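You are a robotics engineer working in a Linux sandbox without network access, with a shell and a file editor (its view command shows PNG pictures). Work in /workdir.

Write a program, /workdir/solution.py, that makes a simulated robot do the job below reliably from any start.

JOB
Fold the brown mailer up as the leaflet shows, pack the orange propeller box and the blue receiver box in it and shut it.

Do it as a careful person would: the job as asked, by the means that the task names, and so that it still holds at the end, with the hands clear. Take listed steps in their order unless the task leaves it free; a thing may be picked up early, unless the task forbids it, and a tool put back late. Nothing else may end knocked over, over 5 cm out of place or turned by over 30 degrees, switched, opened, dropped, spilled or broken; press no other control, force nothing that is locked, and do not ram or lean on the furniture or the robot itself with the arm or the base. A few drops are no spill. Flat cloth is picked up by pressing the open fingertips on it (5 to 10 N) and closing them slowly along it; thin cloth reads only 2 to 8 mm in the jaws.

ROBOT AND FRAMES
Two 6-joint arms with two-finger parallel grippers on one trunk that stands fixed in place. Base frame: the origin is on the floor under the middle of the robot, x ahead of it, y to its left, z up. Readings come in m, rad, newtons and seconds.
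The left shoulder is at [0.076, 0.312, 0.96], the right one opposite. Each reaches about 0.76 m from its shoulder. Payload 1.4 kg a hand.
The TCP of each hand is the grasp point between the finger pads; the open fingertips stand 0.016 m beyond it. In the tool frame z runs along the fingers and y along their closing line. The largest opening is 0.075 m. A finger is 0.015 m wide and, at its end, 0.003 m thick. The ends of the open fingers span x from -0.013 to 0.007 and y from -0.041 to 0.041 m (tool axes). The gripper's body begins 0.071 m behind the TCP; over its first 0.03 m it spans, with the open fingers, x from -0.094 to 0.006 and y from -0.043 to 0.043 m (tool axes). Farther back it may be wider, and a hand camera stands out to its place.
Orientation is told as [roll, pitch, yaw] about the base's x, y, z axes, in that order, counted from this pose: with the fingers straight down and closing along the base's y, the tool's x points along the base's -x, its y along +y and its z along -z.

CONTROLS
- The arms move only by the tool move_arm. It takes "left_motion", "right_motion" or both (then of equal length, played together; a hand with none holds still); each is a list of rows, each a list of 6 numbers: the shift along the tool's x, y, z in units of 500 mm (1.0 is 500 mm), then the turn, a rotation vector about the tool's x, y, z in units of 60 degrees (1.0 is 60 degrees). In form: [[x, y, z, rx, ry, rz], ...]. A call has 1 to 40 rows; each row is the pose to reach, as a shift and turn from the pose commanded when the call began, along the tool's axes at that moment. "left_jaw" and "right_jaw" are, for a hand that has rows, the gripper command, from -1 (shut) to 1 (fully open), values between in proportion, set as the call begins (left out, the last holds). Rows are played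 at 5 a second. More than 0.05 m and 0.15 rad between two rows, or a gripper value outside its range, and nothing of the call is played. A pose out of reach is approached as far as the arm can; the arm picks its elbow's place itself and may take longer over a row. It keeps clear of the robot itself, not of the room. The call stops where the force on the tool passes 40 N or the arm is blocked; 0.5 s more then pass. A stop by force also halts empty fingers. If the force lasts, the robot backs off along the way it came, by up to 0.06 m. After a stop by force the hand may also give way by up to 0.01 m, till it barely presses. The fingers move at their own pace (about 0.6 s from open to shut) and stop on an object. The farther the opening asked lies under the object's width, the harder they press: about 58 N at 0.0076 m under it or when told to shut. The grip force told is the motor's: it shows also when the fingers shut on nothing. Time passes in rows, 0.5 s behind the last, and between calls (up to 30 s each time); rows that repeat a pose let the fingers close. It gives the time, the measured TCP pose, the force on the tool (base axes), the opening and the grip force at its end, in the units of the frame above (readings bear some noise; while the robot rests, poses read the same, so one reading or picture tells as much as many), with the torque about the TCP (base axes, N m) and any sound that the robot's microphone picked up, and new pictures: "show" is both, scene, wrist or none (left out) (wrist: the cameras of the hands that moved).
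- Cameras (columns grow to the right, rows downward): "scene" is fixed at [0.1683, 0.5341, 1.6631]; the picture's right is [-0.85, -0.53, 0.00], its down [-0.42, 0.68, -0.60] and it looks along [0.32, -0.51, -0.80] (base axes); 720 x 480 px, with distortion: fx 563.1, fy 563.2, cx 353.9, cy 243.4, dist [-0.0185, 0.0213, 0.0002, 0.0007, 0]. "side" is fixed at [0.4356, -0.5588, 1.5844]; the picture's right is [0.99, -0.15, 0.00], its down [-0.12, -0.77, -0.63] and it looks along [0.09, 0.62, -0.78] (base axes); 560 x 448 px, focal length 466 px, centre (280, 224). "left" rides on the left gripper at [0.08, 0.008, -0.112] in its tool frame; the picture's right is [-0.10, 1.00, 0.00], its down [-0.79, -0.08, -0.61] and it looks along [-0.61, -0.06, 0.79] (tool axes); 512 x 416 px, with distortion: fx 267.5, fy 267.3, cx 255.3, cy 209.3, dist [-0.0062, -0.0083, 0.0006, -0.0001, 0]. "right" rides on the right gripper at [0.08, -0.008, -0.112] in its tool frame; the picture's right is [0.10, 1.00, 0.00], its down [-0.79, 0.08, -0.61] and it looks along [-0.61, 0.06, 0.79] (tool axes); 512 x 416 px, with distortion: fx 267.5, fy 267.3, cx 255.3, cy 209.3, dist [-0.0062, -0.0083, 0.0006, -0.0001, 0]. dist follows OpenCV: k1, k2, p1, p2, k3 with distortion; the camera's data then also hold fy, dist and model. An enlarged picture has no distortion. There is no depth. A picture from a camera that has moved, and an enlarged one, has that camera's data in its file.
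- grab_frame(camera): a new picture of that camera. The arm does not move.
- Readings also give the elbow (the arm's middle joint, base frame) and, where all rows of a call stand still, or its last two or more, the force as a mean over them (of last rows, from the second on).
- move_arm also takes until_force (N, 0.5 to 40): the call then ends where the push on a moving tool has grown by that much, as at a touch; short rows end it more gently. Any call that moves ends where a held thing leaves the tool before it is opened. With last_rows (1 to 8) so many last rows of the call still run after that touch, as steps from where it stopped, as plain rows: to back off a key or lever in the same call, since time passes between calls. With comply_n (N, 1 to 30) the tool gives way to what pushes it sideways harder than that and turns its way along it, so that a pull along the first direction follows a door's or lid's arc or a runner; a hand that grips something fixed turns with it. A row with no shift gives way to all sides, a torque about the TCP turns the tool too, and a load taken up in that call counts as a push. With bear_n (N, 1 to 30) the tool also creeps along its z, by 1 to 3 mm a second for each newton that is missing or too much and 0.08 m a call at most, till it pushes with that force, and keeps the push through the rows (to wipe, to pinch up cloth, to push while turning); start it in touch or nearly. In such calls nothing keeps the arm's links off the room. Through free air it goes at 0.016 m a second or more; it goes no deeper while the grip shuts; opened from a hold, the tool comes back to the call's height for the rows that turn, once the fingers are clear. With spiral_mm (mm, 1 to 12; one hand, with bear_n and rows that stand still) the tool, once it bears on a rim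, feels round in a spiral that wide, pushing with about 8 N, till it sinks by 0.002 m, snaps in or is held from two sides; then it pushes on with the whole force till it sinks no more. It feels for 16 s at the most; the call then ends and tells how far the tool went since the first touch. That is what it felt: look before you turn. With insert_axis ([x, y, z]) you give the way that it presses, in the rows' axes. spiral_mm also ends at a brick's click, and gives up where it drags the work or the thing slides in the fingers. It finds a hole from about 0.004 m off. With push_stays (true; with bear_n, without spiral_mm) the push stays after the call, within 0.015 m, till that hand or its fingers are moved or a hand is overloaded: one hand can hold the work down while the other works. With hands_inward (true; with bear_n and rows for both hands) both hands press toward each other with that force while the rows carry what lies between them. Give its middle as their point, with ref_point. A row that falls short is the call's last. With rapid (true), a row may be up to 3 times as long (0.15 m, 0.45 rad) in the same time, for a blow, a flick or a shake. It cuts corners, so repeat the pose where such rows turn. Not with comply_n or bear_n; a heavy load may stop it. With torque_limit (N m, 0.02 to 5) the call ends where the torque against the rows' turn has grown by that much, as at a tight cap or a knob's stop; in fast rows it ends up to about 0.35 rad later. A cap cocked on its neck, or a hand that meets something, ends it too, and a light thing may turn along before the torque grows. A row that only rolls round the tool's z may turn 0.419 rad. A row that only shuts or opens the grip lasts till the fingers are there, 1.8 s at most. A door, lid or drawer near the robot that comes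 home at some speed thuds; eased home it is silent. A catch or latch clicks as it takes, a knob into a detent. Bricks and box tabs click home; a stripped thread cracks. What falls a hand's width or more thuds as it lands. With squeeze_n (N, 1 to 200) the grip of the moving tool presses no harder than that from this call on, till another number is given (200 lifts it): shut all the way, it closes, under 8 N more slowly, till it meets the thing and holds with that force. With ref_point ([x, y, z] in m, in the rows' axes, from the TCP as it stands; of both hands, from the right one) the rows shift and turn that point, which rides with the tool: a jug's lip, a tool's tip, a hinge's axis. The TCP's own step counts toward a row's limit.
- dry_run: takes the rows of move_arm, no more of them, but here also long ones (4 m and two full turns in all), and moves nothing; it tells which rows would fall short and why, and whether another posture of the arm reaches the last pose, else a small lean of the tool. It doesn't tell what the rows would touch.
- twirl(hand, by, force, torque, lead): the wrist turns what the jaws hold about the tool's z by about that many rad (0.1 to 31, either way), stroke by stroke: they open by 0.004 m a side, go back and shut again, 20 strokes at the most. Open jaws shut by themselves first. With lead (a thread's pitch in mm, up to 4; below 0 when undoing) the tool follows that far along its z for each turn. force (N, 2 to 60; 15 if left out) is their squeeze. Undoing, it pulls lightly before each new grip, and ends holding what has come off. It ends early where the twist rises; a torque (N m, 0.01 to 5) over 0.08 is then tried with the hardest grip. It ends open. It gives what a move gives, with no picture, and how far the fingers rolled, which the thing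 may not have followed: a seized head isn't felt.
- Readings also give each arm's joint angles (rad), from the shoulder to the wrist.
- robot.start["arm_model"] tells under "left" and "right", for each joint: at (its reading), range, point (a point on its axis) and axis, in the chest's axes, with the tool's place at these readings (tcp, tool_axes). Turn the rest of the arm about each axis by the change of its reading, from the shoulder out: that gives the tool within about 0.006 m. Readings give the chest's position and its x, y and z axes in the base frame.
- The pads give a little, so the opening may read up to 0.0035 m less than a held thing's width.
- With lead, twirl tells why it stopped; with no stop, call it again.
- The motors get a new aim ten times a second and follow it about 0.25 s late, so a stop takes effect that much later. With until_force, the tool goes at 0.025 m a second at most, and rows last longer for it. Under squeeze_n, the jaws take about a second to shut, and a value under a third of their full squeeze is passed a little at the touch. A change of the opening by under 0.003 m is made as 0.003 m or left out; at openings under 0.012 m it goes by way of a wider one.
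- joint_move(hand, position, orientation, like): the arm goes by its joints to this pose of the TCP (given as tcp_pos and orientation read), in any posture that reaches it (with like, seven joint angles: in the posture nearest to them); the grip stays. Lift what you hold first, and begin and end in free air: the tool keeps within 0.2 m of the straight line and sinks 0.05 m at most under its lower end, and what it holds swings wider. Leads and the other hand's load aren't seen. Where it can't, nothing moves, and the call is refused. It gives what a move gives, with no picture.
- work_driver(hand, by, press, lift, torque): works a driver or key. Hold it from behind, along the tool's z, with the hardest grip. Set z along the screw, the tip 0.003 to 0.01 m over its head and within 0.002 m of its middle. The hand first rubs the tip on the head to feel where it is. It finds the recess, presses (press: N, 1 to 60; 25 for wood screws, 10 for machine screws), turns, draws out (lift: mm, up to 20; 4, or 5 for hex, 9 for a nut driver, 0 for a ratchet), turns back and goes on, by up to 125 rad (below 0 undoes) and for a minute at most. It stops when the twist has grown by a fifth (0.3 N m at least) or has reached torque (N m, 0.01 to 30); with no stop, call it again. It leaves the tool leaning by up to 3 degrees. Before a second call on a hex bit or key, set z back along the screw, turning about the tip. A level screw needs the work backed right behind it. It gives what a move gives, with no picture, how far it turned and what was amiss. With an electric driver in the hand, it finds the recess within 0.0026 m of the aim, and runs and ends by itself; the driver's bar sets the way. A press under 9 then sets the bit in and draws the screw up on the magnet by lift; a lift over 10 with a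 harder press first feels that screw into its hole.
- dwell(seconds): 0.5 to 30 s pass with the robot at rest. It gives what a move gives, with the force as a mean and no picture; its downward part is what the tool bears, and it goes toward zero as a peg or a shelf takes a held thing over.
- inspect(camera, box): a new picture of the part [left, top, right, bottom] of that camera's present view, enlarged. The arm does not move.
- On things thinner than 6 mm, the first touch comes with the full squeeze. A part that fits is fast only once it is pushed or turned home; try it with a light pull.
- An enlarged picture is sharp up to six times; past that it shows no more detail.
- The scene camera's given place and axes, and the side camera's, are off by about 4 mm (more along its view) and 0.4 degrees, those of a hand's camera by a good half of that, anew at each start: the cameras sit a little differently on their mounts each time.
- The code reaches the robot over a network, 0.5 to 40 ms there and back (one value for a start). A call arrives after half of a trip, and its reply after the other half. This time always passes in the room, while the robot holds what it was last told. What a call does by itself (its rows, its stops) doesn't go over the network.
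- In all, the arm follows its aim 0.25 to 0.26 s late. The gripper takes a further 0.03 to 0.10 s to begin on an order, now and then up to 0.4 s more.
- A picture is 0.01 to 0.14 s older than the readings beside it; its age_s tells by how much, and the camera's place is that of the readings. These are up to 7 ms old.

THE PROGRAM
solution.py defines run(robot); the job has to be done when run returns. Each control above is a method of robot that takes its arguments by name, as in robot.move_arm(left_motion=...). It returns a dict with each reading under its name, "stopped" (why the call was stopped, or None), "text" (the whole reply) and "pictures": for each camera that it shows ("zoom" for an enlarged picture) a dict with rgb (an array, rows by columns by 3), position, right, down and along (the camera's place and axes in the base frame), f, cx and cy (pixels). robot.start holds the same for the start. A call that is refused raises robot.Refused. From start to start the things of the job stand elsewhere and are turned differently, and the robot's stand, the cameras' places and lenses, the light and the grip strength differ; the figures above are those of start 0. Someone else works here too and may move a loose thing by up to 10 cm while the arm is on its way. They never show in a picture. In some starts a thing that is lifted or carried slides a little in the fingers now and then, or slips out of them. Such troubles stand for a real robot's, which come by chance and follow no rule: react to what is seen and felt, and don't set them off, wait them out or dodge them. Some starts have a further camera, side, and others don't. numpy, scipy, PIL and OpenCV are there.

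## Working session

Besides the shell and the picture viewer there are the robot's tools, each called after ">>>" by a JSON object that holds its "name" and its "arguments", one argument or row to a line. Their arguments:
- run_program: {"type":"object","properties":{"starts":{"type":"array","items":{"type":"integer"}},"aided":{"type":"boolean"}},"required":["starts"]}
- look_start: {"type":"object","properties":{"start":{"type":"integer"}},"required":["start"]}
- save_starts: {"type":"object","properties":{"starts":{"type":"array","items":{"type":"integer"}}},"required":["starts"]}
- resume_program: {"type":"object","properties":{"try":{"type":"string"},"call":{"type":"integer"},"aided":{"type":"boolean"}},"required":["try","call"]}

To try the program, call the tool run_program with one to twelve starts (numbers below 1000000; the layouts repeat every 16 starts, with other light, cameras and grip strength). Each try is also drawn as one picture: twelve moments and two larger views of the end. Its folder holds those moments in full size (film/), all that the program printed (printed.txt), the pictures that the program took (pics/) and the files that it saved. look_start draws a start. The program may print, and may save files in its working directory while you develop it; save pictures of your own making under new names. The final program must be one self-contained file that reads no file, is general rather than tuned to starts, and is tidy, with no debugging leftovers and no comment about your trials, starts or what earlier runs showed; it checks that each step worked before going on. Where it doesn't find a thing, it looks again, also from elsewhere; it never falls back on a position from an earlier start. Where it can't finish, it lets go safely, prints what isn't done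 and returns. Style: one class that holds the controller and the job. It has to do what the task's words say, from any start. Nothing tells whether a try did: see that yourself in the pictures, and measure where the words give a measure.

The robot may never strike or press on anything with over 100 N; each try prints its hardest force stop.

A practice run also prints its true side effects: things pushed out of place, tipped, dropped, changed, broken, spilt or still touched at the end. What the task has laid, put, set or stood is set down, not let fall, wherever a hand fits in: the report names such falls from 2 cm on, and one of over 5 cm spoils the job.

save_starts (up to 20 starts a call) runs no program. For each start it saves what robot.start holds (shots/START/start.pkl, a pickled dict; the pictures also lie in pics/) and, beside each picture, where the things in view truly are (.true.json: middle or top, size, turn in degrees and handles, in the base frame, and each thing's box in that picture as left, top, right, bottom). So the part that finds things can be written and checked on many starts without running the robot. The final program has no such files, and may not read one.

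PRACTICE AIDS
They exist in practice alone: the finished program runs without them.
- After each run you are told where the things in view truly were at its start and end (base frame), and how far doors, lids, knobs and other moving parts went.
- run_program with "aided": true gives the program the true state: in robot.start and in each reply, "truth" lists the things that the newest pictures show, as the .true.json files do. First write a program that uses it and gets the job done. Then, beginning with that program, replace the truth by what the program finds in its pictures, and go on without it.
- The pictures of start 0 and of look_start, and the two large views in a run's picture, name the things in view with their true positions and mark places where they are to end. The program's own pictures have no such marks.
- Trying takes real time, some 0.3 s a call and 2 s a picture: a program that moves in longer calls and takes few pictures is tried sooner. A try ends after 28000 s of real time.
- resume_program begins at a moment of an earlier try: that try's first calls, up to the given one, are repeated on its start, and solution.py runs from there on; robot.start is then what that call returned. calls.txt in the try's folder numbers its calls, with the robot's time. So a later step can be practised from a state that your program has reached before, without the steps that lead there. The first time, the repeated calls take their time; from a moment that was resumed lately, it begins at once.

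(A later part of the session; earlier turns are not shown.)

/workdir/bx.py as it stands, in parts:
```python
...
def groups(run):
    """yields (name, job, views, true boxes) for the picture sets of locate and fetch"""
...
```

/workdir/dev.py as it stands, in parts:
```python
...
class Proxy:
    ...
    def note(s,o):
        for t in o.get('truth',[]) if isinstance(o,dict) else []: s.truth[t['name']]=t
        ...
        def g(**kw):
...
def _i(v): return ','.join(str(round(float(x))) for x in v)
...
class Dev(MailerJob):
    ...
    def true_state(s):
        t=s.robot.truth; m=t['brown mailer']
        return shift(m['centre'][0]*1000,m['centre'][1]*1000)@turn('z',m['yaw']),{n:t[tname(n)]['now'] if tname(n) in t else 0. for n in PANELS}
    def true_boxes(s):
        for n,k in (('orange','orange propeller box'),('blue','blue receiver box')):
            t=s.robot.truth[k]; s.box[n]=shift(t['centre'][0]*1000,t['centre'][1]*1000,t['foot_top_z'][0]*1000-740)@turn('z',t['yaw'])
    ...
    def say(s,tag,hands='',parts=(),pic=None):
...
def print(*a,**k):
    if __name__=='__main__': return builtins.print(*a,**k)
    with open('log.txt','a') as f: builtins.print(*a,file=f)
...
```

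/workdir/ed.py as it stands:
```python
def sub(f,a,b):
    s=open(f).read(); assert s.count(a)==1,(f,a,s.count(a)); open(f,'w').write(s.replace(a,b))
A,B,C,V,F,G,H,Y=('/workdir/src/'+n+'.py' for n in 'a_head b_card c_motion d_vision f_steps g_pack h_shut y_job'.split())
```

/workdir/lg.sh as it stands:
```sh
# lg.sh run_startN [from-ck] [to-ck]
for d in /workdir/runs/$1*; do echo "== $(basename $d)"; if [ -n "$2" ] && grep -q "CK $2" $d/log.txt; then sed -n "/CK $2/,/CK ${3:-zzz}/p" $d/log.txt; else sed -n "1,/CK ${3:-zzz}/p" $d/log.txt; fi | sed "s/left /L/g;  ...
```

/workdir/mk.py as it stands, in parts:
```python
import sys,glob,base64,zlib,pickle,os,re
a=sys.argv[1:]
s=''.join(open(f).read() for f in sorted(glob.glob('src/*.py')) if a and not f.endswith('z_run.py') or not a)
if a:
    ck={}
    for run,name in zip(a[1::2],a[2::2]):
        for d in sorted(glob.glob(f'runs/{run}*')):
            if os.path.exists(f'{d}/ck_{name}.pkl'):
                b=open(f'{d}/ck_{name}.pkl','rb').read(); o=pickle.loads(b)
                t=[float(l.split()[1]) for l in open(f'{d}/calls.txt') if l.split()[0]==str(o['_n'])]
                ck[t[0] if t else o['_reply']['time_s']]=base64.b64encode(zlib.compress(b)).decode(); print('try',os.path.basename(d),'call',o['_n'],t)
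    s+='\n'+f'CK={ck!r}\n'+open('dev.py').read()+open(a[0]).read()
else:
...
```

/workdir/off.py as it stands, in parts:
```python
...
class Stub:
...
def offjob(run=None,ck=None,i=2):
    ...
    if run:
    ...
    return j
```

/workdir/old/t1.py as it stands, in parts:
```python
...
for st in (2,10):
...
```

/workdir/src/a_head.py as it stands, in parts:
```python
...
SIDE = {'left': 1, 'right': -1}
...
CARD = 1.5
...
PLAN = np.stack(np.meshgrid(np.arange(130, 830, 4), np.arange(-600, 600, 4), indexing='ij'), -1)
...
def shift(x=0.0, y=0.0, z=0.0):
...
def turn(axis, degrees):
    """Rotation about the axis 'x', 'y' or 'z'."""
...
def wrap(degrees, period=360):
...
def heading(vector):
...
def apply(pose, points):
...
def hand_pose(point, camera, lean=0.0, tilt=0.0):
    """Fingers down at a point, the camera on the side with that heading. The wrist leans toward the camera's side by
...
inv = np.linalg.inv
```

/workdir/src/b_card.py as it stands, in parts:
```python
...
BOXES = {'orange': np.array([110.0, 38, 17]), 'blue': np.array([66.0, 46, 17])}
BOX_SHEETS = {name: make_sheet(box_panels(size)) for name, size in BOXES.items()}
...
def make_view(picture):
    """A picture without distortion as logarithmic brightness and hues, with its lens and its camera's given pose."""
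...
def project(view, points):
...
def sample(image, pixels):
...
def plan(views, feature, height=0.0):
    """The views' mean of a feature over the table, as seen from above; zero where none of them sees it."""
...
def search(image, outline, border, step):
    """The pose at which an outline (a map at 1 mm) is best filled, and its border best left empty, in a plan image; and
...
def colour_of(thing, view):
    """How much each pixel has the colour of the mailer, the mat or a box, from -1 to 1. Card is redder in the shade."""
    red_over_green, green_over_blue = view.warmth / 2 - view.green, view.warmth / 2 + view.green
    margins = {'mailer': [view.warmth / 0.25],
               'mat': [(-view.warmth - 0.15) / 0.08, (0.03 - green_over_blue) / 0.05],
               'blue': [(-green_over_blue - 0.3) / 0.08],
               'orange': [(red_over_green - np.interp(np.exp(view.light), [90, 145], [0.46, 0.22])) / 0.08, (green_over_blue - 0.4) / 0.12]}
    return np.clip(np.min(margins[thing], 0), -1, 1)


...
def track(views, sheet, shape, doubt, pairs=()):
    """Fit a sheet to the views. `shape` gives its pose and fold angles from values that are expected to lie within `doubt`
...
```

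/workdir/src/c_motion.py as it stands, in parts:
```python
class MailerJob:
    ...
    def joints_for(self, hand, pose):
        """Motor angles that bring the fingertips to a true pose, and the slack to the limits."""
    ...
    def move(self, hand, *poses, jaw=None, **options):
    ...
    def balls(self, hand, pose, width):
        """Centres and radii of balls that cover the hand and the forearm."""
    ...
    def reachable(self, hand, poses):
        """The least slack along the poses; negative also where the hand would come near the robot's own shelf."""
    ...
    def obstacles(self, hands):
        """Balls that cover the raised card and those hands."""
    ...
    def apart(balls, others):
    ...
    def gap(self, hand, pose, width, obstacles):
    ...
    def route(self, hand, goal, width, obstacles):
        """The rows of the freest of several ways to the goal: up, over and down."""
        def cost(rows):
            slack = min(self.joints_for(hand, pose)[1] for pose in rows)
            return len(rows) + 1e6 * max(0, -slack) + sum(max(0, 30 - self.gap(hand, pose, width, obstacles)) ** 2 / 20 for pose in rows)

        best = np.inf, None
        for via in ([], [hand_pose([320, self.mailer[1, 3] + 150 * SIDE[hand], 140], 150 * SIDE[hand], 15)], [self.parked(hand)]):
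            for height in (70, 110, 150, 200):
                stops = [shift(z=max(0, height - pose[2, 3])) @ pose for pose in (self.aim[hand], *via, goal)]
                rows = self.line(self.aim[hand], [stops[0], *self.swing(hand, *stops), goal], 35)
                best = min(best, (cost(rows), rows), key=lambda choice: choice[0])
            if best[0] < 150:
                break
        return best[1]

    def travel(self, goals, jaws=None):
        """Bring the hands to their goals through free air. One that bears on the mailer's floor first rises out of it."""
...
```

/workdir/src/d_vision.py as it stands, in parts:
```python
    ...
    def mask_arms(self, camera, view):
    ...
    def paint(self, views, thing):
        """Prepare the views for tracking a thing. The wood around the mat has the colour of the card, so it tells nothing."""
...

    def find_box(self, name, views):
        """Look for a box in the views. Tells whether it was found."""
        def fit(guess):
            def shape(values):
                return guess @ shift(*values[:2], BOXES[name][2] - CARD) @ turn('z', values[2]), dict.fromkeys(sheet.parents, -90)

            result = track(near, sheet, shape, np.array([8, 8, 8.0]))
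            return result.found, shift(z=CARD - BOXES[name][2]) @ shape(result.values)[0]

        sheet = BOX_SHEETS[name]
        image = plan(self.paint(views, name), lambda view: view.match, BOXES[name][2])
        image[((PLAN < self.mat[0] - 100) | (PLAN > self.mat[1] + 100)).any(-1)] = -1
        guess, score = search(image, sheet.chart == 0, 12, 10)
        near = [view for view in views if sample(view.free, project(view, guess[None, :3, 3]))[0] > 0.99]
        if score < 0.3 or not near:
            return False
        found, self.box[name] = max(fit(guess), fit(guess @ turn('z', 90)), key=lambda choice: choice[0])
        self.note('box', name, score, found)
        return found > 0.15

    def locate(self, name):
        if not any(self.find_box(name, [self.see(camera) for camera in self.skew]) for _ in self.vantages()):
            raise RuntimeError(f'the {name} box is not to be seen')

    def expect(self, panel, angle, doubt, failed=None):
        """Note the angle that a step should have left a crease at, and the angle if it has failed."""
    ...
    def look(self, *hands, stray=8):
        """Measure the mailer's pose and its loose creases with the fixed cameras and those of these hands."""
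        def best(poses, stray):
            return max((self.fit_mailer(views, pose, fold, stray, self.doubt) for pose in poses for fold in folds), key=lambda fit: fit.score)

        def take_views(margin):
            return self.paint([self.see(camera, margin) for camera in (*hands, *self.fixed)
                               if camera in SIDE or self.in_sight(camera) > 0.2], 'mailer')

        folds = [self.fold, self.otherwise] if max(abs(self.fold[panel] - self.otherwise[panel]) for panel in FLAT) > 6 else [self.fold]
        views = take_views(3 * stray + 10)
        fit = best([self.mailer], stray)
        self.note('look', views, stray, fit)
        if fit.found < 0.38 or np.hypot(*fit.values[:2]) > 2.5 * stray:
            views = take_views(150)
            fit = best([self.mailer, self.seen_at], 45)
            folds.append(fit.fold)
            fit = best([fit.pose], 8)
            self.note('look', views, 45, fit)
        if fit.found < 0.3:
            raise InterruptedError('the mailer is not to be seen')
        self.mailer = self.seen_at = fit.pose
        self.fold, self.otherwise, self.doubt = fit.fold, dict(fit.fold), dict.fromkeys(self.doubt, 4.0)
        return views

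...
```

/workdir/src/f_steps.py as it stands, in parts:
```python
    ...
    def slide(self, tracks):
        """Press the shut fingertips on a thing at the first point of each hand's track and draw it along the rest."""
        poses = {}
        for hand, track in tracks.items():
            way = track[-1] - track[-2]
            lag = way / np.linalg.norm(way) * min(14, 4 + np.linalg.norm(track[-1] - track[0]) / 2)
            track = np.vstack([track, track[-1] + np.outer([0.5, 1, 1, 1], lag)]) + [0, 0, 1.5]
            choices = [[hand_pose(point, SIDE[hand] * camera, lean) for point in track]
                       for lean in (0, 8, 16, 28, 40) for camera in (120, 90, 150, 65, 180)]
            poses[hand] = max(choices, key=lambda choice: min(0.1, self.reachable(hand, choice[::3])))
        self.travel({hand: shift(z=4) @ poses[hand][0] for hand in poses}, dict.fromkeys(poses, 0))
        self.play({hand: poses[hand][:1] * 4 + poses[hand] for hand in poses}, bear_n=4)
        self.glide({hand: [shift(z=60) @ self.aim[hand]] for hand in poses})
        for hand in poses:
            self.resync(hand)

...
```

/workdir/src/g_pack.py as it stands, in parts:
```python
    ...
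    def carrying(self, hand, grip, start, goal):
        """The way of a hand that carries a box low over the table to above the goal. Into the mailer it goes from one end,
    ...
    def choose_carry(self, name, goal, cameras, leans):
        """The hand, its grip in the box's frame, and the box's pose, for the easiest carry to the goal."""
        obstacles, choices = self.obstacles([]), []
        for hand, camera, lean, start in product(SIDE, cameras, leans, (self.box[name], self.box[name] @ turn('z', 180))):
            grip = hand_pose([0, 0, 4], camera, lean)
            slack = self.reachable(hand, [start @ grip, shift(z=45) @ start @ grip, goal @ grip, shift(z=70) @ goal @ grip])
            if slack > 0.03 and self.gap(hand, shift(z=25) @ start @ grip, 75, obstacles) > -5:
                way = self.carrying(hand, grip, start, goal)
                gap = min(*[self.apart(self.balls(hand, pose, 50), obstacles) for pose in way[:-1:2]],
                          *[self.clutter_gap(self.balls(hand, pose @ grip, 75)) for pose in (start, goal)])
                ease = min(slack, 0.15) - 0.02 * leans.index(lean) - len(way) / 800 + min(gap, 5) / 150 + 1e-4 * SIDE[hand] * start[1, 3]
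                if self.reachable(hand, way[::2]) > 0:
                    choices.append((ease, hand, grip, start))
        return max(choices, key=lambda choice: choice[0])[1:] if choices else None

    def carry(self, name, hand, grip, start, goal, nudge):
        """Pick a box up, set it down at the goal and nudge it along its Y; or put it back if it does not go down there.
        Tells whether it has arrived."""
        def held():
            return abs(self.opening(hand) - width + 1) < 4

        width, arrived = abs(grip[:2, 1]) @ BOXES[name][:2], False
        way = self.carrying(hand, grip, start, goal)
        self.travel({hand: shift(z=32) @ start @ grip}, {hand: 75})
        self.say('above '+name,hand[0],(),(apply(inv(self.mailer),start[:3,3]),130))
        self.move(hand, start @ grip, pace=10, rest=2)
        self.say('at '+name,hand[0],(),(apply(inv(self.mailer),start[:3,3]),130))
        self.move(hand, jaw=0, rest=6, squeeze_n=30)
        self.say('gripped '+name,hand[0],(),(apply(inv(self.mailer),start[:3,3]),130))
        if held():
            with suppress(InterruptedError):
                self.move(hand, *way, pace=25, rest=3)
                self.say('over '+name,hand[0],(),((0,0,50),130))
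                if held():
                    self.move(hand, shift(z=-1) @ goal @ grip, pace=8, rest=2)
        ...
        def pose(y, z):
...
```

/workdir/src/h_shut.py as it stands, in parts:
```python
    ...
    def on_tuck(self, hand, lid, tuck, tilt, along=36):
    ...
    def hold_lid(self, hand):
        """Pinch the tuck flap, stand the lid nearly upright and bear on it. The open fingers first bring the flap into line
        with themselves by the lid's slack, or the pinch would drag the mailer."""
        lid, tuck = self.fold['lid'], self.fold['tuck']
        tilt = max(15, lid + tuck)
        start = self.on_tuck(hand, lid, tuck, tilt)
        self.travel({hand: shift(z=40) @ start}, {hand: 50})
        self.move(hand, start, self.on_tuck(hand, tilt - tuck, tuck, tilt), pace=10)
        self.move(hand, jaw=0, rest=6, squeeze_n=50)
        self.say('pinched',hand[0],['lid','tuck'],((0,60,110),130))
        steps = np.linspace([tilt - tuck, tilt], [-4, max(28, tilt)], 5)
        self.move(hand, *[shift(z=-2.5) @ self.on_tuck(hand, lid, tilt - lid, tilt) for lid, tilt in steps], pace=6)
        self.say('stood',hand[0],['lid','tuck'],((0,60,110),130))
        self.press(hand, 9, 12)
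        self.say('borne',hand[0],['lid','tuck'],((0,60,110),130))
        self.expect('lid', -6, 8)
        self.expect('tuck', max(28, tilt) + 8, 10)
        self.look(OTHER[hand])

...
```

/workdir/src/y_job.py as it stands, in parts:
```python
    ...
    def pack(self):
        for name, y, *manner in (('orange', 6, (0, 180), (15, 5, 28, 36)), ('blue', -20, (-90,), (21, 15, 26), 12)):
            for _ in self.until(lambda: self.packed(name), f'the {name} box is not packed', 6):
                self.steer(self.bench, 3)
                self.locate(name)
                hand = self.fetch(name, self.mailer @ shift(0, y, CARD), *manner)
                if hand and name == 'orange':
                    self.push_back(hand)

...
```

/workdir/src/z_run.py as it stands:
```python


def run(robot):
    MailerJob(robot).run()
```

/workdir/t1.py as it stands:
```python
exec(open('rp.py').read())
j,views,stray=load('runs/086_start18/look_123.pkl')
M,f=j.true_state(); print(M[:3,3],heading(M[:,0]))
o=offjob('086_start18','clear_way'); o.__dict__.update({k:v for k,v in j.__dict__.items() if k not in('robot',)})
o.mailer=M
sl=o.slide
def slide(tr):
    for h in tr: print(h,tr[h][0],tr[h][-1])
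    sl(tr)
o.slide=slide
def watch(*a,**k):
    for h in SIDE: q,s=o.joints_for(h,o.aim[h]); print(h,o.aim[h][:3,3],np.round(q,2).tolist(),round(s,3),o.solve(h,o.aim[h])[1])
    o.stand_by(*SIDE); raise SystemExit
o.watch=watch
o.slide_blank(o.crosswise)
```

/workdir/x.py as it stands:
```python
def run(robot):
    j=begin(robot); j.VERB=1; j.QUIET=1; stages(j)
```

View /workdir/v/a.png

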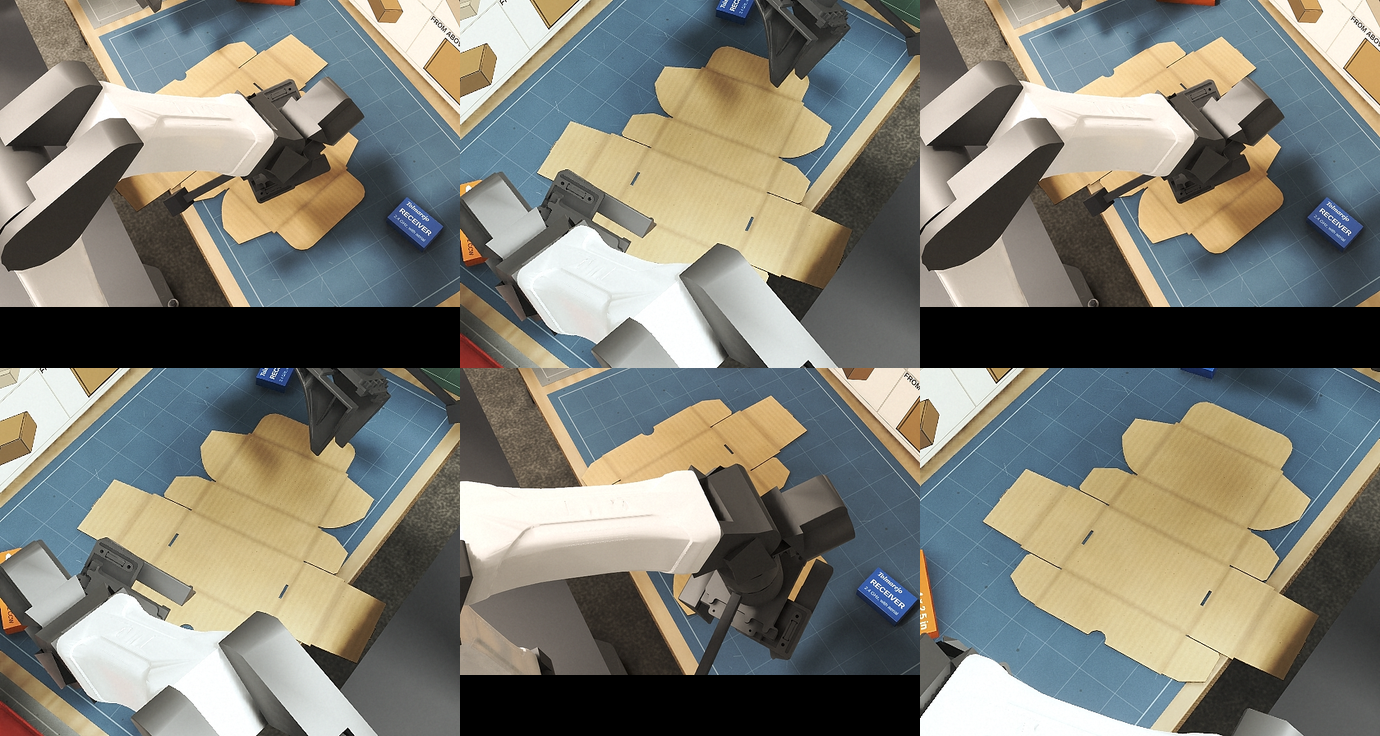

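```bash
cd /workdir && python - <<'E'
from ed import *
sub(F,"""            poses[hand] = max(choices, key=lambda choice: min(0.1, self.reachable(hand, choice[::3])))
""","""            poses[hand] = max(choices, key=lambda choice: min(0.1, self.reachable(hand, choice[::3] + [shift(z=70) @ choice[-1]])))
""")
sub(C,"""        best = np.inf, None
        for via in (""","""        def lifted(pose, height):
            return max((shift(z=k * max(0, height - pose[2, 3])) @ pose for k in (1, 0.6, 0.3, 0)),
                       key=lambda stop: min(0.02, self.joints_for(hand, stop)[1]))

        best = np.inf, None
        for via in (""")
sub(C,"stops = [shift(z=max(0, height - pose[2, 3])) @ pose for pose in (self.aim[hand], *via, goal)]","stops = [lifted(pose, height) for pose in (self.aim[hand], *via, goal)]")
E
python t1.py
cat > t2.py <<'E'
exec(open('bx.py').read())
G=[]
for run in ('084','085','086','087'):
    for tag,j,views,true,names,moved in groups(run):
        M=j.true_state()[0]
        G.append((tag,{k:v for k,v in j.__dict__.items() if k not in('robot','fixed')},j.robot.truth,[SimpleNamespace(camera=v.camera,given=v.given,pose=v.pose,focal=v.focal,centre=v.centre,free=v.free.astype(np.uint8),**{k:getattr(v,k).astype(np.float16) for k in('light','warmth','green')},rgb=v.rgb) for v in views],true,names,moved))
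pickle.dump(G,open('boxset.pkl','wb')); print(len(G))
E
time python t2.py; ls -la boxset.pkl; free -g
```

```text
[388. -16.   0.] -171.0
left [452.9  85.4   1.5] [484.   80.    1.5]
right [ 477.  -194.3    1.5] [ 464.  -200.     1.5]
left [497.6  76.8  63. ] [0.58, 1.1, 0.77, 1.22, 1.6, -1.07] 0.213 0.14781127216391465
right [ 453.4 -203.2   63. ] [0.32, 0.73, 1.47, 0.9, 1.55, -0.72] 0.6 0.5789058027176377
205
-rw-r--r-- 1 agent agent 1637420737 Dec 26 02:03 boxset.pkl
               total        used        free      shared  buff/cache   available
Mem:               3           0           3           0           0           3
Swap:              0           0           0
real	0m20.175s
user	0m16.719s
sys	0m5.088s
```

```bash
cd /workdir && rm boxset.pkl && cat > t2.py <<'E'
exec(open('bx.py').read())
import itertools
rows=[]
for run in sys.argv[1:]:
    for tag,j,views,true,names,moved in groups(run):
        M=j.true_state()[0]
        for name in names:
            if np.hypot(*(inv(M)@true[name])[:2,3])<60 or abs(true[name][2,3])>6: continue
            notes=[]; j.note=lambda *a:notes.append(a); j.box={}
            ok=j.find_box(name,views); e=None
            if name in j.box:
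                D=inv(true[name])@j.box[name]; e=np.r_[D[:2,3],wrap(heading(D[:,0]),180)]
            bad=not ok or np.hypot(*e[:2])>8 or abs(e[2])>5
            rows.append((name,len(views)>1,ok,bad,*(e if e is not None else [np.nan]*3)))
            if bad: print(tag,name,len(views),'moved' if moved else '','ok' if ok else 'NOT',np.round(notes[-1][2:],2).tolist() if notes else '',e,_i(true[name][:2,3]))
for name in BOXES:
    for many in (0,1):
        r=np.array([x[2:] for x in rows if x[0]==name and x[1]==many],float); g=r[r[:,1]==0]
        print(name,many,len(r),'found',r[:,0].sum(),'bad',r[:,1].sum(),'rms',np.sqrt((g[:,2:]**2).mean(0)))
E
time python t2.py 084 085 086
```

```text
084_start7:72 orange 4  ok [0.54, 0.41] [ 2.9 63.1  1.5] 365,201
084_start7:77 orange 4  ok [0.54, 0.43] [ 3.  63.1  1.5] 365,201
084_start9:57 orange 4  NOT  None 339,97
084_start9:62 orange 4  NOT  None 339,97
084_start9:77 orange 4  NOT  None 339,97
084_start9:82 orange 4  ok [0.5, 0.36] [34.3 90.9  1.6] 339,97
084_start9:87 orange 4  NOT  None 339,97
084_start9:593 orange 4  NOT  None 380,186
084_start9:593 blue 4  NOT  None 401,-369
085_start14:74 orange 4  ok [0.59, 0.51] [-21.3  15.5  -0.8] 652,103
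085_start14:77 orange 1  ok [0.59, 0.4] [-20.8  14.3  -0.7] 652,103
085_start19:59 blue 4  ok [0.47, 0.42] [ 7.6 -4.4  0.7] 320,-282
085_start19:64 blue 4  ok [0.48, 0.42] [ 7.5 -4.4  0.7] 320,-282
085_start19:83 blue 4 moved ok [0.48, 0.44] [ 7.2 -4.7  0.8] 320,-282
085_start19:88 blue 4 moved ok [0.47, 0.44] [ 7.3 -4.7  0.9] 320,-282
085_start19:600 blue 4  ok [0.46, 0.42] [ 7.2 -4.5  0.8] 320,-282
085_start19:603 blue 1  ok [0.65, 0.32] [ 7.1 -6.6  0.9] 320,-282
085_start20:84 blue 4 moved ok [0.56, 0.49] [-151.4    5.2  -33.5] 368,-335
085_start20:89 blue 4 moved ok [0.55, 0.48] [-151.5    5.   -33.8] 368,-335
085_start20:92 blue 1 moved ok [0.58, 0.43] [-150.8    7.4  -37.3] 368,-335
086_start16:578 blue 1  ok [0.55, 0.22] [  9.6 -12.3  89.5] 527,-270
086_start16:607 blue 4  NOT [0.46, 0.14] [-15.9   6.7 -31.4] 523,-268
086_start16:612 blue 4  NOT [0.48, 0.09] [-19.4   8.8 -20.8] 523,-268
086_start16:617 blue 4  NOT [0.49, 0.14] [-14.8   5.3 -32.7] 523,-268
086_start16:622 blue 4  NOT [0.41, 0.08] [-13.3   4.1 -32.1] 523,-268
086_start20:80 orange 4 moved ok [0.64, 0.43] [ 77.9 -52.6  78.7] 519,219
086_start20:80 blue 4 moved ok [0.55, 0.47] [-118.7  -13.6  -27.4] 400,-341
086_start20:90 orange 4 moved ok [0.49, 0.4] [-9.  -9.2 79.3] 519,219
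086_start20:90 blue 4 moved ok [0.55, 0.48] [-118.7  -13.5  -27.4] 400,-341
086_start20:93 orange 1 moved ok [0.78, 0.28] [-9.8 -8.3 79.1] 519,219
086_start20:108 blue 4 moved ok [0.55, 0.49] [-118.7  -13.4  -27.8] 400,-341
086_start20:113 blue 4 moved ok [0.55, 0.48] [-118.7  -13.3  -27.9] 400,-341
086_start20:116 blue 1 moved ok [0.56, 0.41] [-118.3  -10.9  -30.6] 400,-341
086_start26:81 blue 4 moved ok [0.57, 0.48] [193.6  47.8 -58.3] 370,-279
086_start26:86 blue 4 moved ok [0.57, 0.46] [193.6  47.9 -58.3] 370,-279
086_start26:89 blue 1 moved ok [0.64, 0.4] [193.3  46.7 -57.7] 370,-279
086_start26:104 blue 4 moved NOT  None 370,-279
086_start26:574 blue 4  NOT  None 370,-279
086_start26:606 blue 4  NOT  None 370,-279
086_start28:85 blue 4 moved ok [0.52, 0.53] [-25.2 -77.8  79.8] 518,-225
086_start28:90 blue 4 moved ok [0.52, 0.52] [-25.4 -77.7  79.2] 518,-225
086_start28:93 blue 1 moved ok [0.65, 0.31] [-25.6 -80.   79.4] 518,-225
086_start29:56 orange 4  NOT  None 356,140
086_start29:61 orange 4  NOT  None 356,140
086_start30:73 orange 4  ok [0.46, 0.43] [-30.4  37.5  -0.4] 652,103
086_start30:76 orange 1  ok [0.74, 0.28] [-29.   38.2  -0.5] 652,103
086_start30:92 blue 4 moved ok [0.57, 0.44] [-74.6  51.7  23.3] 545,-392
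086_start30:97 blue 4 moved ok [0.57, 0.45] [-74.6  51.7  23.3] 545,-392
086_start30:100 blue 1 moved ok [0.68, 0.41] [-70.4  48.8  24.3] 545,-392
orange 0 30 found 30.0 bad 3.0 rms [2.5 2.6 0.6]
orange 1 123 found 116.0 bad 14.0 rms [3.2 2.2 0.4]
blue 0 27 found 27.0 bad 7.0 rms [2.7 2.2 0.9]
blue 1 148 found 140.0 bad 25.0 rms [2.6 2.3 1.3]
real	2m39.550s
user	2m31.051s
sys	0m9.568s
```

```bash
cd /workdir && cat > t3.py <<'E'
exec(open('bx.py').read())
ims=[]
for run,tags in (('086_start29',None),('086_start26',('574','606')),('084_start9',('57','593'))):
    for tag,j,views,true,names,moved in groups(run):
        if tags and tag.split(':')[1] not in tags or len(views)<2: continue
        for name in (['orange'] if '29' in run else ['blue'] if '26' in run else list(BOXES)):
            T=true[name] if not('29' in run and moved) else shift(357,178)
            out=[]
            for v in j.paint(views,name):
                g,sc=search(plan([v],lambda v:v.match,17),BOX_SHEETS[name].chart==0,12,10)
                px=project(v,apply(T,[[0,0,17]]))
                out.append(f'{v.camera} free {sample(v.free,px)[0]:.0f} {sc:.2f} d{np.hypot(*(g-T)[:2,3]):.0f}')
            print(tag,name,out)
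E
python t3.py; sh lg.sh 086_start29
```

```text
086_start29:56 orange ['scene free 1 0.33 d13', 'right free 1 0.61 d25', 'left free 1 0.39 d19', 'side free 1 0.24 d382']
086_start29:61 orange ['scene free 1 0.34 d10', 'right free 1 0.61 d25', 'left free 1 0.39 d19', 'side free 1 0.24 d382']
086_start29:66 orange ['scene free 0 0.56 d13', 'right free 0 0.26 d264', 'left free 1 0.38 d4', 'side free 1 0.26 d198']
086_start26:574 blue ['scene free 0 0.25 d749', 'right free 1 0.70 d6', 'left free 1 0.58 d64', 'side free 1 0.25 d843']
086_start26:606 blue ['scene free 0 0.25 d753', 'right free 1 0.70 d6', 'left free 1 0.58 d64', 'side free 1 0.25 d843']
084_start9:57 orange ['scene free 0 0.30 d697', 'right free 1 0.62 d13', 'left free 1 0.53 d12', 'side free 1 0.24 d362']
084_start9:57 blue ['scene free 1 0.60 d21', 'right free 1 0.65 d15', 'left free 1 0.57 d60', 'side free 1 0.36 d927']
084_start9:593 orange ['scene free 0 0.30 d774', 'right free 1 0.51 d23', 'left free 1 0.74 d12', 'side free 1 0.24 d460']
084_start9:593 blue ['scene free 1 0.61 d21', 'right free 1 0.65 d15', 'left free 1 0.59 d59', 'side free 1 0.36 d927']
== 086_start29
sights 24 worst [ri27, le59, ri62]
CK prepare 51 t 101.0
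56 box blue 0.41 0.44 [0.7 2.8] 0
66 box orange 0.32 0.35 [-1.2  4. ] 1
69 box orange 0.54 0.32 [-1.9  4.8] 0
74 gripped orange l 96,-281,4 e 1,0,0 F 1,1,0 w 37 box -6,-5,-4 tilt 0
76 over orange l 92,-320,27 e 0,0,-1 F -1,0,-1 w 37 box -3,-6,-4 tilt 1
78 down orange l 92,-320,4 e 1,0,1 F 1,-1,4 w 37 box -4,-6,-5 tilt 0
UNFINISHED the orange box is not to be seen
{}
```

```bash
cd /workdir && cat > t3.py <<'E'
exec(open('bx.py').read())
import collections
R=collections.defaultdict(list)
for run in ('084','085','086'):
    for tag,j,views,true,names,moved in groups(run):
        if moved: continue
        M=j.true_state()[0]
        if np.hypot(*(inv(M)@true['blue'])[:2,3])<60: continue
        for v in views:
            top=project(v,apply(true['blue'],np.mgrid[-26:27:2,-17:18:2,17:18].reshape(3,-1).T))
            ring=apply(true['blue'],np.mgrid[-70:71:5,-60:61:5,0:1].reshape(3,-1).T); l=apply(inv(true['blue']),ring); ring=project(v,ring[(abs(l[:,0])>52)|(abs(l[:,1])>42)])
            if sample(v.free,top).min()<.99 or np.ptp(top,axis=0).min()<14: continue
            b=-(v.warmth/2+v.green); m=(colour_of('mat',v)>.5)&(v.free>0)
            rm=sample(m.astype(np.float32),ring)>.9
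            if rm.sum()<20: continue
            R[tag.split(':')[0],v.camera,len(views)==1].append((*np.percentile(sample(b,top),[30,70]),*np.percentile(sample(b,ring)[rm],[50,95]),np.median(b[m]),np.median(np.exp(sample(v.light,top)))))
for k,v in R.items():
    if k[1]!='left': print(k,np.round(np.median(v,0),2).tolist())
E
python t3.py
```

```text
('084_start0', 'scene', False) [0.31, 0.44, 0.17, 0.21, 0.17, 153.49]
('084_start0', 'side', False) [0.23, 0.43, 0.17, 0.2, 0.16, 162.55]
('084_start5', 'right', False) [0.32, 0.48, 0.17, 0.34, 0.17, 118.18]
('084_start5', 'side', False) [0.37, 0.52, 0.2, 0.22, 0.19, 118.31]
('084_start5', 'right', True) [0.33, 0.55, 0.15, 0.21, 0.16, 88.71]
('084_start6', 'scene', False) [0.27, 0.37, 0.1, 0.12, 0.1, 145.85]
('084_start6', 'side', False) [0.18, 0.46, 0.06, 0.07, 0.06, 138.16]
('084_start7', 'scene', False) [0.34, 0.49, 0.21, 0.24, 0.18, 126.45]
('084_start7', 'right', False) [0.35, 0.53, 0.22, 0.24, 0.19, 117.43]
('084_start7', 'right', True) [0.36, 0.58, 0.21, 0.25, 0.22, 108.35]
('084_start8', 'right', True) [0.31, 0.52, 0.17, 0.26, 0.17, 109.77]
('084_start9', 'scene', False) [0.34, 0.48, 0.15, 0.25, 0.17, 123.4]
('084_start9', 'right', False) [0.29, 0.5, 0.16, 0.19, 0.16, 124.05]
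('084_start9', 'side', False) [0.08, 0.2, 0.14, 0.17, 0.14, 196.16]
('084_start9', 'right', True) [0.32, 0.52, 0.16, 0.21, 0.17, 128.34]
('085_start10', 'scene', False) [0.18, 0.38, 0.13, 0.16, 0.13, 182.75]
('085_start10', 'side', False) [0.15, 0.24, 0.11, 0.15, 0.1, 183.06]
('085_start11', 'scene', False) [0.26, 0.34, 0.16, 0.17, 0.16, 161.31]
('085_start11', 'right', True) [0.32, 0.57, 0.18, 0.54, 0.19, 117.73]
('085_start12', 'scene', False) [0.38, 0.52, 0.15, 0.17, 0.14, 119.27]
('085_start12', 'right', False) [0.29, 0.4, 0.15, 0.21, 0.14, 134.77]
('085_start12', 'side', False) [0.22, 0.49, 0.14, 0.15, 0.13, 153.11]
('085_start13', 'scene', False) [0.29, 0.52, 0.12, 0.13, 0.11, 133.02]
('085_start13', 'right', False) [0.24, 0.5, 0.11, 0.12, 0.1, 119.18]
('085_start13', 'side', False) [0.21, 0.4, 0.13, 0.14, 0.12, 144.25]
('085_start14', 'scene', False) [0.34, 0.56, 0.13, 0.19, 0.17, 87.58]
('085_start15', 'right', False) [0.31, 0.49, 0.21, 0.28, 0.21, 146.99]
('085_start15', 'side', False) [0.3, 0.47, 0.22, 0.24, 0.21, 136.61]
('085_start15', 'right', True) [0.31, 0.58, 0.2, 0.24, 0.21, 110.71]
('085_start16', 'scene', False) [0.29, 0.46, 0.08, 0.09, 0.07, 144.11]
('085_start16', 'side', False) [0.19, 0.37, 0.05, 0.06, 0.04, 143.26]
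('085_start16', 'right', True) [0.17, 0.32, 0.03, 0.22, 0.02, 143.16]
('085_start17', 'scene', False) [0.34, 0.42, 0.22, 0.24, 0.2, 143.43]
('085_start17', 'right', False) [0.3, 0.46, 0.2, 0.24, 0.19, 136.93]
('085_start17', 'side', False) [0.27, 0.47, 0.22, 0.24, 0.22, 136.09]
('085_start17', 'right', True) [0.26, 0.43, 0.19, 0.23, 0.2, 145.25]
('085_start18', 'scene', False) [0.23, 0.39, 0.14, 0.16, 0.13, 155.01]
('085_start18', 'side', False) [0.23, 0.4, 0.18, 0.2, 0.17, 152.65]
('085_start18', 'right', True) [0.26, 0.51, 0.14, 0.18, 0.15, 133.5]
('085_start18', 'right', False) [0.23, 0.42, 0.14, 0.18, 0.15, 144.82]
('085_start19', 'scene', False) [0.26, 0.36, 0.12, 0.14, 0.1, 142.74]
('085_start19', 'right', False) [0.29, 0.46, 0.16, 0.23, 0.14, 132.7]
('085_start19', 'side', False) [0.2, 0.39, 0.08, 0.09, 0.06, 163.72]
('085_start19', 'right', True) [0.27, 0.5, 0.15, 0.4, 0.15, 116.03]
('085_start20', 'scene', False) [0.35, 0.43, 0.19, 0.23, 0.18, 133.99]
('085_start20', 'side', False) [0.26, 0.39, 0.19, 0.22, 0.19, 153.06]
('085_start20', 'right', False) [0.31, 0.51, 0.21, 0.25, 0.21, 134.1]
('085_start20', 'right', True) [0.28, 0.47, 0.21, 0.25, 0.21, 115.39]
('085_start22', 'scene', False) [0.31, 0.43, 0.17, 0.19, 0.18, 132.42]
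('085_start22', 'side', False) [0.24, 0.37, 0.17, 0.19, 0.16, 145.23]
('085_start22', 'right', False) [0.27, 0.42, 0.17, 0.24, 0.15, 138.59]
('085_start22', 'right', True) [0.27, 0.46, 0.16, 0.19, 0.17, 121.67]
('086_start16', 'scene', False) [0.29, 0.46, 0.08, 0.09, 0.07, 143.58]
('086_start16', 'side', False) [0.19, 0.37, 0.05, 0.06, 0.04, 142.66]
('086_start16', 'right', True) [0.17, 0.31, 0.03, 0.25, 0.02, 129.52]
('086_start16', 'right', False) [0.03, 0.36, 0.03, 0.4, 0.02, 58.83]
('086_start18', 'scene', False) [0.22, 0.4, 0.14, 0.16, 0.13, 153.23]
('086_start18', 'side', False) [0.23, 0.4, 0.18, 0.21, 0.17, 152.49]
('086_start20', 'scene', False) [0.35, 0.43, 0.19, 0.23, 0.18, 134.5]
('086_start20', 'side', False) [0.26, 0.42, 0.19, 0.22, 0.19, 137.38]
('086_start20', 'right', False) [0.3, 0.5, 0.23, 0.25, 0.2, 113.58]
('086_start20', 'right', True) [0.3, 0.48, 0.22, 0.25, 0.22, 129.9]
('086_start21', 'right', False) [0.35, 0.51, 0.31, 0.34, 0.3, 146.65]
('086_start21', 'side', False) [0.3, 0.43, 0.27, 0.28, 0.26, 129.82]
('086_start21', 'right', True) [0.4, 0.65, 0.28, 0.34, 0.29, 101.72]
('086_start26', 'scene', False) [0.26, 0.39, 0.14, 0.16, 0.13, 147.51]
('086_start26', 'side', False) [0.14, 0.26, 0.13, 0.14, 0.13, 156.32]
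('086_start26', 'right', False) [0.27, 0.48, 0.14, 0.15, 0.15, 106.09]
('086_start26', 'right', True) [0.24, 0.42, 0.13, 0.24, 0.14, 95.08]
('086_start28', 'scene', False) [0.36, 0.5, 0.17, 0.23, 0.16, 126.78]
('086_start28', 'right', False) [0.28, 0.38, 0.14, 0.23, 0.14, 113.38]
('086_start28', 'right', True) [0.26, 0.45, 0.12, 0.19, 0.13, 80.31]
('086_start29', 'scene', False) [0.3, 0.48, 0.17, 0.21, 0.16, 125.0]
('086_start29', 'right', False) [0.28, 0.46, 0.17, 0.21, 0.16, 157.66]
('086_start29', 'side', False) [0.11, 0.18, 0.14, 0.18, 0.14, 217.56]
('086_start30', 'side', False) [0.27, 0.48, 0.18, 0.22, 0.18, 126.26]
('086_start30', 'right', True) [0.3, 0.58, 0.19, 0.24, 0.19, 108.96]
```

```bash
cd /workdir && python - <<'E'
from ed import *
sub(B,'''    """How much each pixel has the colour of the mailer, the mat or a box, from -1 to 1. Card is redder in the shade."""
    red_over_green, green_over_blue = view.warmth / 2 - view.green, view.warmth / 2 + view.green
    margins = {'mailer': [view.warmth / 0.25],
               'mat': [(-view.warmth - 0.15) / 0.08, (0.03 - green_over_blue) / 0.05],
               'blue': [(-green_over_blue - 0.3) / 0.08],
''','''    """How much each pixel has the colour of the mailer, the mat or a box, from -1 to 1. The blue box is bluer than the mat,
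    and the orange one redder than card, which is itself redder in the shade."""
    red_over_green, green_over_blue = view.warmth / 2 - view.green, view.warmth / 2 + view.green
    mat = np.minimum((-view.warmth - 0.15) / 0.08, (0.03 - green_over_blue) / 0.05)
    margins = {'mailer': [view.warmth / 0.25],
               'mat': [mat],
               'blue': [(np.median(np.append(green_over_blue[mat > 0], -0.17)) - green_over_blue - 0.125) / 0.08],
''')
s=open(V).read(); a=s.index('    def find_box('); b=s.index('    def locate(')
s=s[:a]+'''    def find_box(self, name, views):
        """Look for a box in each view, and try what each suggests against them all. Tells whether it was found."""
        def suggestion(view):
            image = plan([view], lambda view: view.match, height)
            image[((PLAN < self.mat[0] - 100) | (PLAN > self.mat[1] + 100)).any(-1)] = -1
            return search(image, sheet.chart == 0, 12, 10)

        def fit(guess):
            def shape(values):
                return guess @ shift(*values[:2], height - CARD) @ turn('z', values[2]), dict.fromkeys(sheet.parents, -90)

            result = track(views, sheet, shape, np.array([8, 8, 8.0]))
            result.pose = shift(z=CARD - height) @ shape(result.values)[0]
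            return result

        sheet, height = BOX_SHEETS[name], BOXES[name][2]
        guesses = [guess for guess, score in map(suggestion, self.paint(views, name)) if score > 0.33]
        if not guesses:
            return False
        best = max((fit(guess @ turn('z', swing)) for guess in guesses for swing in (0, 90)), key=lambda result: result.score)
        self.box[name] = best.pose
        self.note('box', name, best.score, best.found)
        return best.found > 0.15

'''+s[b:]
open(V,'w').write(s)
E
sed -i "s/if bad: print(tag/if bad and (not ok or np.hypot(*e[:2])<9 or not moved): print(tag/; s/rows.append((name/notes and SC.append((name,len(views)>1,bad,*notes[-1][2:])); rows.append((name/; s/^rows=\[\]/rows=[];SC=[]/" t2.py
cat >> t2.py <<'E'
        q=np.array([x[3:] for x in SC if x[0]==name and x[1]==many and not x[2]]); print('   score,found pct',np.round(np.percentile(q,[0,10,50],axis=0),2).tolist())
E
time python t2.py 084 085 086
```

```text
084_start7:72 orange 4  ok [119.65, 0.41] [ 2.9 63.1  1.5] 365,201
084_start7:77 orange 4  ok [119.83, 0.43] [ 3.  63.1  1.5] 365,201
084_start9:77 orange 4  ok [56.64, 0.3] [33.2 92.8  1.2] 339,97
084_start9:82 orange 4  ok [98.86, 0.35] [34.3 90.9  1.6] 339,97
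084_start9:87 orange 4  ok [55.81, 0.32] [32.7 93.   1.3] 339,97
085_start14:74 orange 4  ok [46.59, 0.51] [-21.3  15.4  -0.9] 652,103
085_start14:77 orange 1  ok [38.34, 0.4] [-20.8  14.3  -0.7] 652,103
085_start19:59 blue 4  ok [90.68, 0.43] [ 7.5 -4.6  1. ] 320,-282
085_start19:64 blue 4  ok [90.59, 0.43] [ 7.4 -4.5  0.9] 320,-282
085_start19:83 blue 4 moved ok [90.72, 0.44] [ 7.2 -4.8  1. ] 320,-282
085_start19:88 blue 4 moved ok [90.83, 0.45] [ 7.2 -4.7  1. ] 320,-282
085_start19:600 blue 4  ok [92.42, 0.43] [ 7.1 -4.6  1. ] 320,-282
085_start19:603 blue 1  ok [71.82, 0.32] [ 7.5 -6.5  1.2] 320,-282
086_start16:607 blue 4  NOT [11.36, 0.11] [-14.8  -2.8  63.4] 523,-268
086_start16:612 blue 4  NOT [16.49, 0.14] [-21.4  -7.2  18.6] 523,-268
086_start16:617 blue 4  NOT [1.47, 0.09] [-20.   -1.3  59.2] 523,-268
086_start16:622 blue 4  NOT [2.97, 0.08] [ -4.1 -13.3  57.4] 523,-268
086_start28:108 blue 4 moved ok [31.6, 0.45] [-3.7  0.   6.5] 518,-225
086_start28:564 blue 4  ok [33.21, 0.46] [-4.3  0.1  6.4] 518,-225
086_start29:56 orange 4  ok [45.89, 0.29] [-3.7  7.9  1.2] 356,140
086_start29:61 orange 4  ok [45.65, 0.31] [-3.8  7.6  0.8] 356,140
086_start30:73 orange 4  ok [54.31, 0.44] [-30.4  37.   -1.7] 652,103
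086_start30:76 orange 1  ok [65.4, 0.28] [-29.   38.2  -0.5] 652,103
orange 0 30 found 30.0 bad 3.0 rms [2.5 2.6 0.6]
   score,found pct [[41.98, 0.24], [55.39, 0.26], [67.4, 0.3]]
orange 1 123 found 123.0 bad 11.0 rms [3.1 2.2 0.5]
   score,found pct [[28.46, 0.23], [33.89, 0.35], [55.16, 0.42]]
blue 0 27 found 27.0 bad 6.0 rms [2.7 2.2 0.7]
   score,found pct [[61.18, 0.32], [62.59, 0.38], [66.54, 0.41]]
blue 1 148 found 144.0 bad 23.0 rms [2.5 2.3 1.2]
   score,found pct [[26.99, 0.32], [31.48, 0.4], [54.84, 0.49]]
real	9m23.514s
user	8m42.631s
sys	0m39.505s
```

```bash
cd /workdir && cat > t3.py <<'E'
exec(open('rp.py').read())
j=offjob('086_start18','clear_way'); st=Stub(2).start
ims=[]
for x,y,z,cam,lean in ((300,330,165,150,14),(390,190,165,170,14),(330,400,165,180,14),(420,260,165,120,14),(350,350,150,95,0),(280,130,165,180,0),(350,420,150,110,0),(300,200,150,150,0)):
    for h,s in SIDE.items(): j.aim[h]=hand_pose([x,y*s,z],cam*s,lean); j.reply[h+'_grip_width']=.075
    cov=[]
    for h in SIDE:
        v=make_view(st['pictures'][h]); v.given=j.aim[h]@j.seat[h]; j.error[h]=np.zeros(24); j.mask_arms(h,v)
        P=np.insert(PLAN,2,17,-1); d=np.linalg.norm(P-v.pose[:3,3],axis=-1)
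        cov.append(sample(v.free,project(v,P))*np.clip((700-d)/300,0,1))
    v=make_view(st['pictures']['scene']); j.mask_arms('scene',v); cov.append(sample(v.free,project(v,P))*.5)
    im=np.ascontiguousarray((np.dstack(cov)*255).astype(np.uint8)[::-1,::-1]); cv2.rectangle(im,(int((600-390)/4),int((830-690)/4)),(int((600+440)/4),int((830-270)/4)),(255,255,255),1)
    ims.append(im); print(x,y,z,cam,lean,round(j.reachable('left',[j.aim['left']]),2),round(j.apart(j.balls('left',j.aim['left'],75),j.balls('right',j.aim['right'],75))))
csheet(ims,4,'v/a.png')
E
python t3.py
```

```text
300 330 165 150 14 0.62 493
390 190 165 170 14 0.66 226
330 400 165 180 14 0.67 598
420 260 165 120 14 0.53 350
350 350 150 95 0 0.51 484
280 130 165 180 0 0.44 111
350 420 150 110 0 0.5 602
300 200 150 150 0 0.5 214
```

View /workdir/v/a.png

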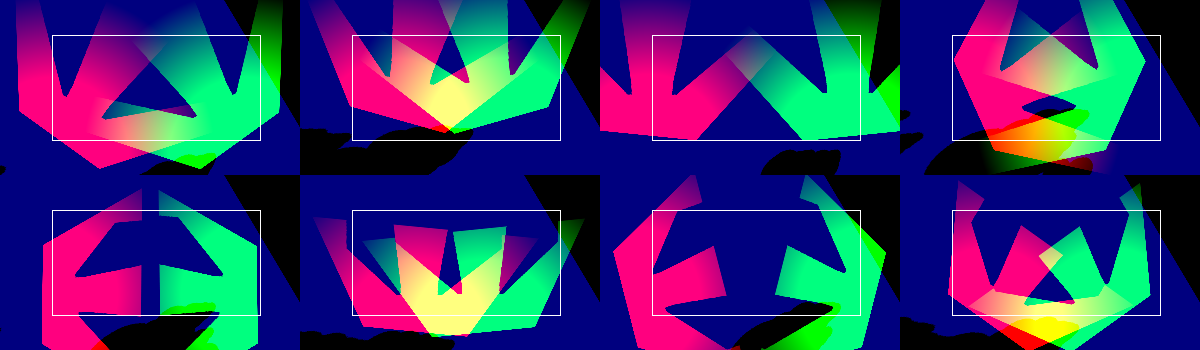

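```bash
cd /workdir && python - <<'E'
from ed import *
sub(V,"return best.found > 0.15","return best.found > 0.17")
sub(G,'''    def carry(self, name''','''    def down_onto(self, hand, pose, width):
        """The way of the open fingers down over a box. Where they leave it little room, one fingertip goes down first, well
        beside the box, and comes up against it before the other follows."""
        def hooking(side):
            stops = [pose @ shift(y=side * (width / 2 + out)) @ turn('x', side * swing) @ shift(y=-side * 37.5)
                     for out, swing in ((12, 18), (-2, 18), (-2, 0))]
            return [shift(z=32) @ stops[0], *stops]

        def ease(way):
            return min(0.1, self.reachable(hand, way)) + min(10, self.gap(hand, way[0], 75, self.obstacles([]))) / 200

        return max(hooking(1), hooking(-1), key=ease) if width > 55 else [shift(z=32) @ pose, pose]

    def carry(self, name''')
sub(G,'''        way = self.carrying(hand, grip, start, goal)
        self.travel({hand: shift(z=32) @ start @ grip}, {hand: 75})
''','''        way, descent = self.carrying(hand, grip, start, goal), self.down_onto(hand, start @ grip, width)
        self.travel({hand: descent[0]}, {hand: 75})
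''')
sub(G,"self.move(hand, start @ grip, pace=10, rest=2)\n        self.say('at","self.move(hand, *descent[1:], pace=7, rest=2)\n        self.say('at")
sub(Y,"(21, 15, 26), 12)","(21, 15, 26), 18)")
sub(V,'''            fit = best([self.mailer, self.seen_at], 45)
            folds.append(fit.fold)
            fit = best([fit.pose], 8)
''','''            self.mailer = best([self.mailer, self.seen_at], 45).pose
            views = take_views(40)
            fit = best([self.mailer, fit.pose], 8)
''')
sub(H,"tilt = max(15, lid + tuck)\n","tilt = max(min(15, tuck), lid + tuck)\n")
E
cat > t3.py <<'E'
exec(open('rp.py').read())
j=offjob('086_start26','pack')
for M in (j.shutting,shift(430,-30)@turn('z',-93),shift(430,-80)@turn('z',-80),shift(380,-30)@turn('z',-105)):
  j.mailer=M
  for h in SIDE:
    print(h,[round(j.reachable(h,[j.on_tuck(h,lid,tuck,tilt),shift(z=40)@j.on_tuck(h,lid,tuck,tilt)]),2) for lid,tuck,tilt in ((-22,6,15),(-22,6,6),(-22,0,0),(-22,-5,-5),(-30,0,0))])
j=offjob('086_start16','roll_sides'); j.true_boxes()
for name,y,*manner in (('blue',-20,(-90,),(21,15,26)),):
    h,grip,start=j.choose_carry(name,j.mailer@shift(0,y,CARD),*manner)
    for p in j.down_onto(h,start@grip,66): print(h,apply(inv(start)@p,[[0,37.5,0],[0,-37.5,0],[0,0,-87]]).ravel(),round(j.reachable(h,[p]),2))
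E
python t3.py
```

```text
left [np.float64(0.8), np.float64(0.41), np.float64(0.07), np.float64(-0.23), np.float64(-0.1)]
right [np.float64(0.86), np.float64(0.62), np.float64(0.44), np.float64(0.22), np.float64(0.34)]
left [np.float64(0.52), np.float64(0.04), np.float64(-0.33), np.float64(-0.65), np.float64(-0.52)]
right [np.float64(0.79), np.float64(0.46), np.float64(0.11), np.float64(-0.19), np.float64(-0.06)]
left [np.float64(0.7), np.float64(0.33), np.float64(0.05), np.float64(-0.19), np.float64(-0.09)]
right [np.float64(0.45), np.float64(0.01), np.float64(-0.39), np.float64(-0.73), np.float64(-0.58)]
left [np.float64(0.63), np.float64(0.14), np.float64(-0.25), np.float64(-0.58), np.float64(-0.44)]
right [np.float64(1.05), np.float64(0.87), np.float64(0.75), np.float64(0.64), np.float64(0.74)]
right [-45.   -0.   36.   26.3  -8.3  57.6 -36.2 -33.8 124.1] 1.19
right [-45.   -0.    4.   26.3  -8.3  25.6 -36.2 -33.8  92.1] 1.16
right [-31.    0.    4.   40.3  -8.3  25.6 -22.2 -33.8  92.1] 1.21
right [-31.   -0.    4.   44.    0.    4.    6.5 -31.2  85.2] 1.0
```

```bash
cd /workdir && python - <<'E'
from ed import *
sub(H,"""        tilt = max(min(15, tuck), lid + tuck)
""","""        tilt = max(np.maximum(np.linspace(min(15, tuck), 15, 4), lid + tuck),
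                   key=lambda tilt: min(0.15, self.reachable(hand, [shift(z=40) @ self.on_tuck(hand, lid, tuck, tilt)])))
""")
E
cp -r src old/src_088; python mk.py x.py
```

```text
(no output)
```

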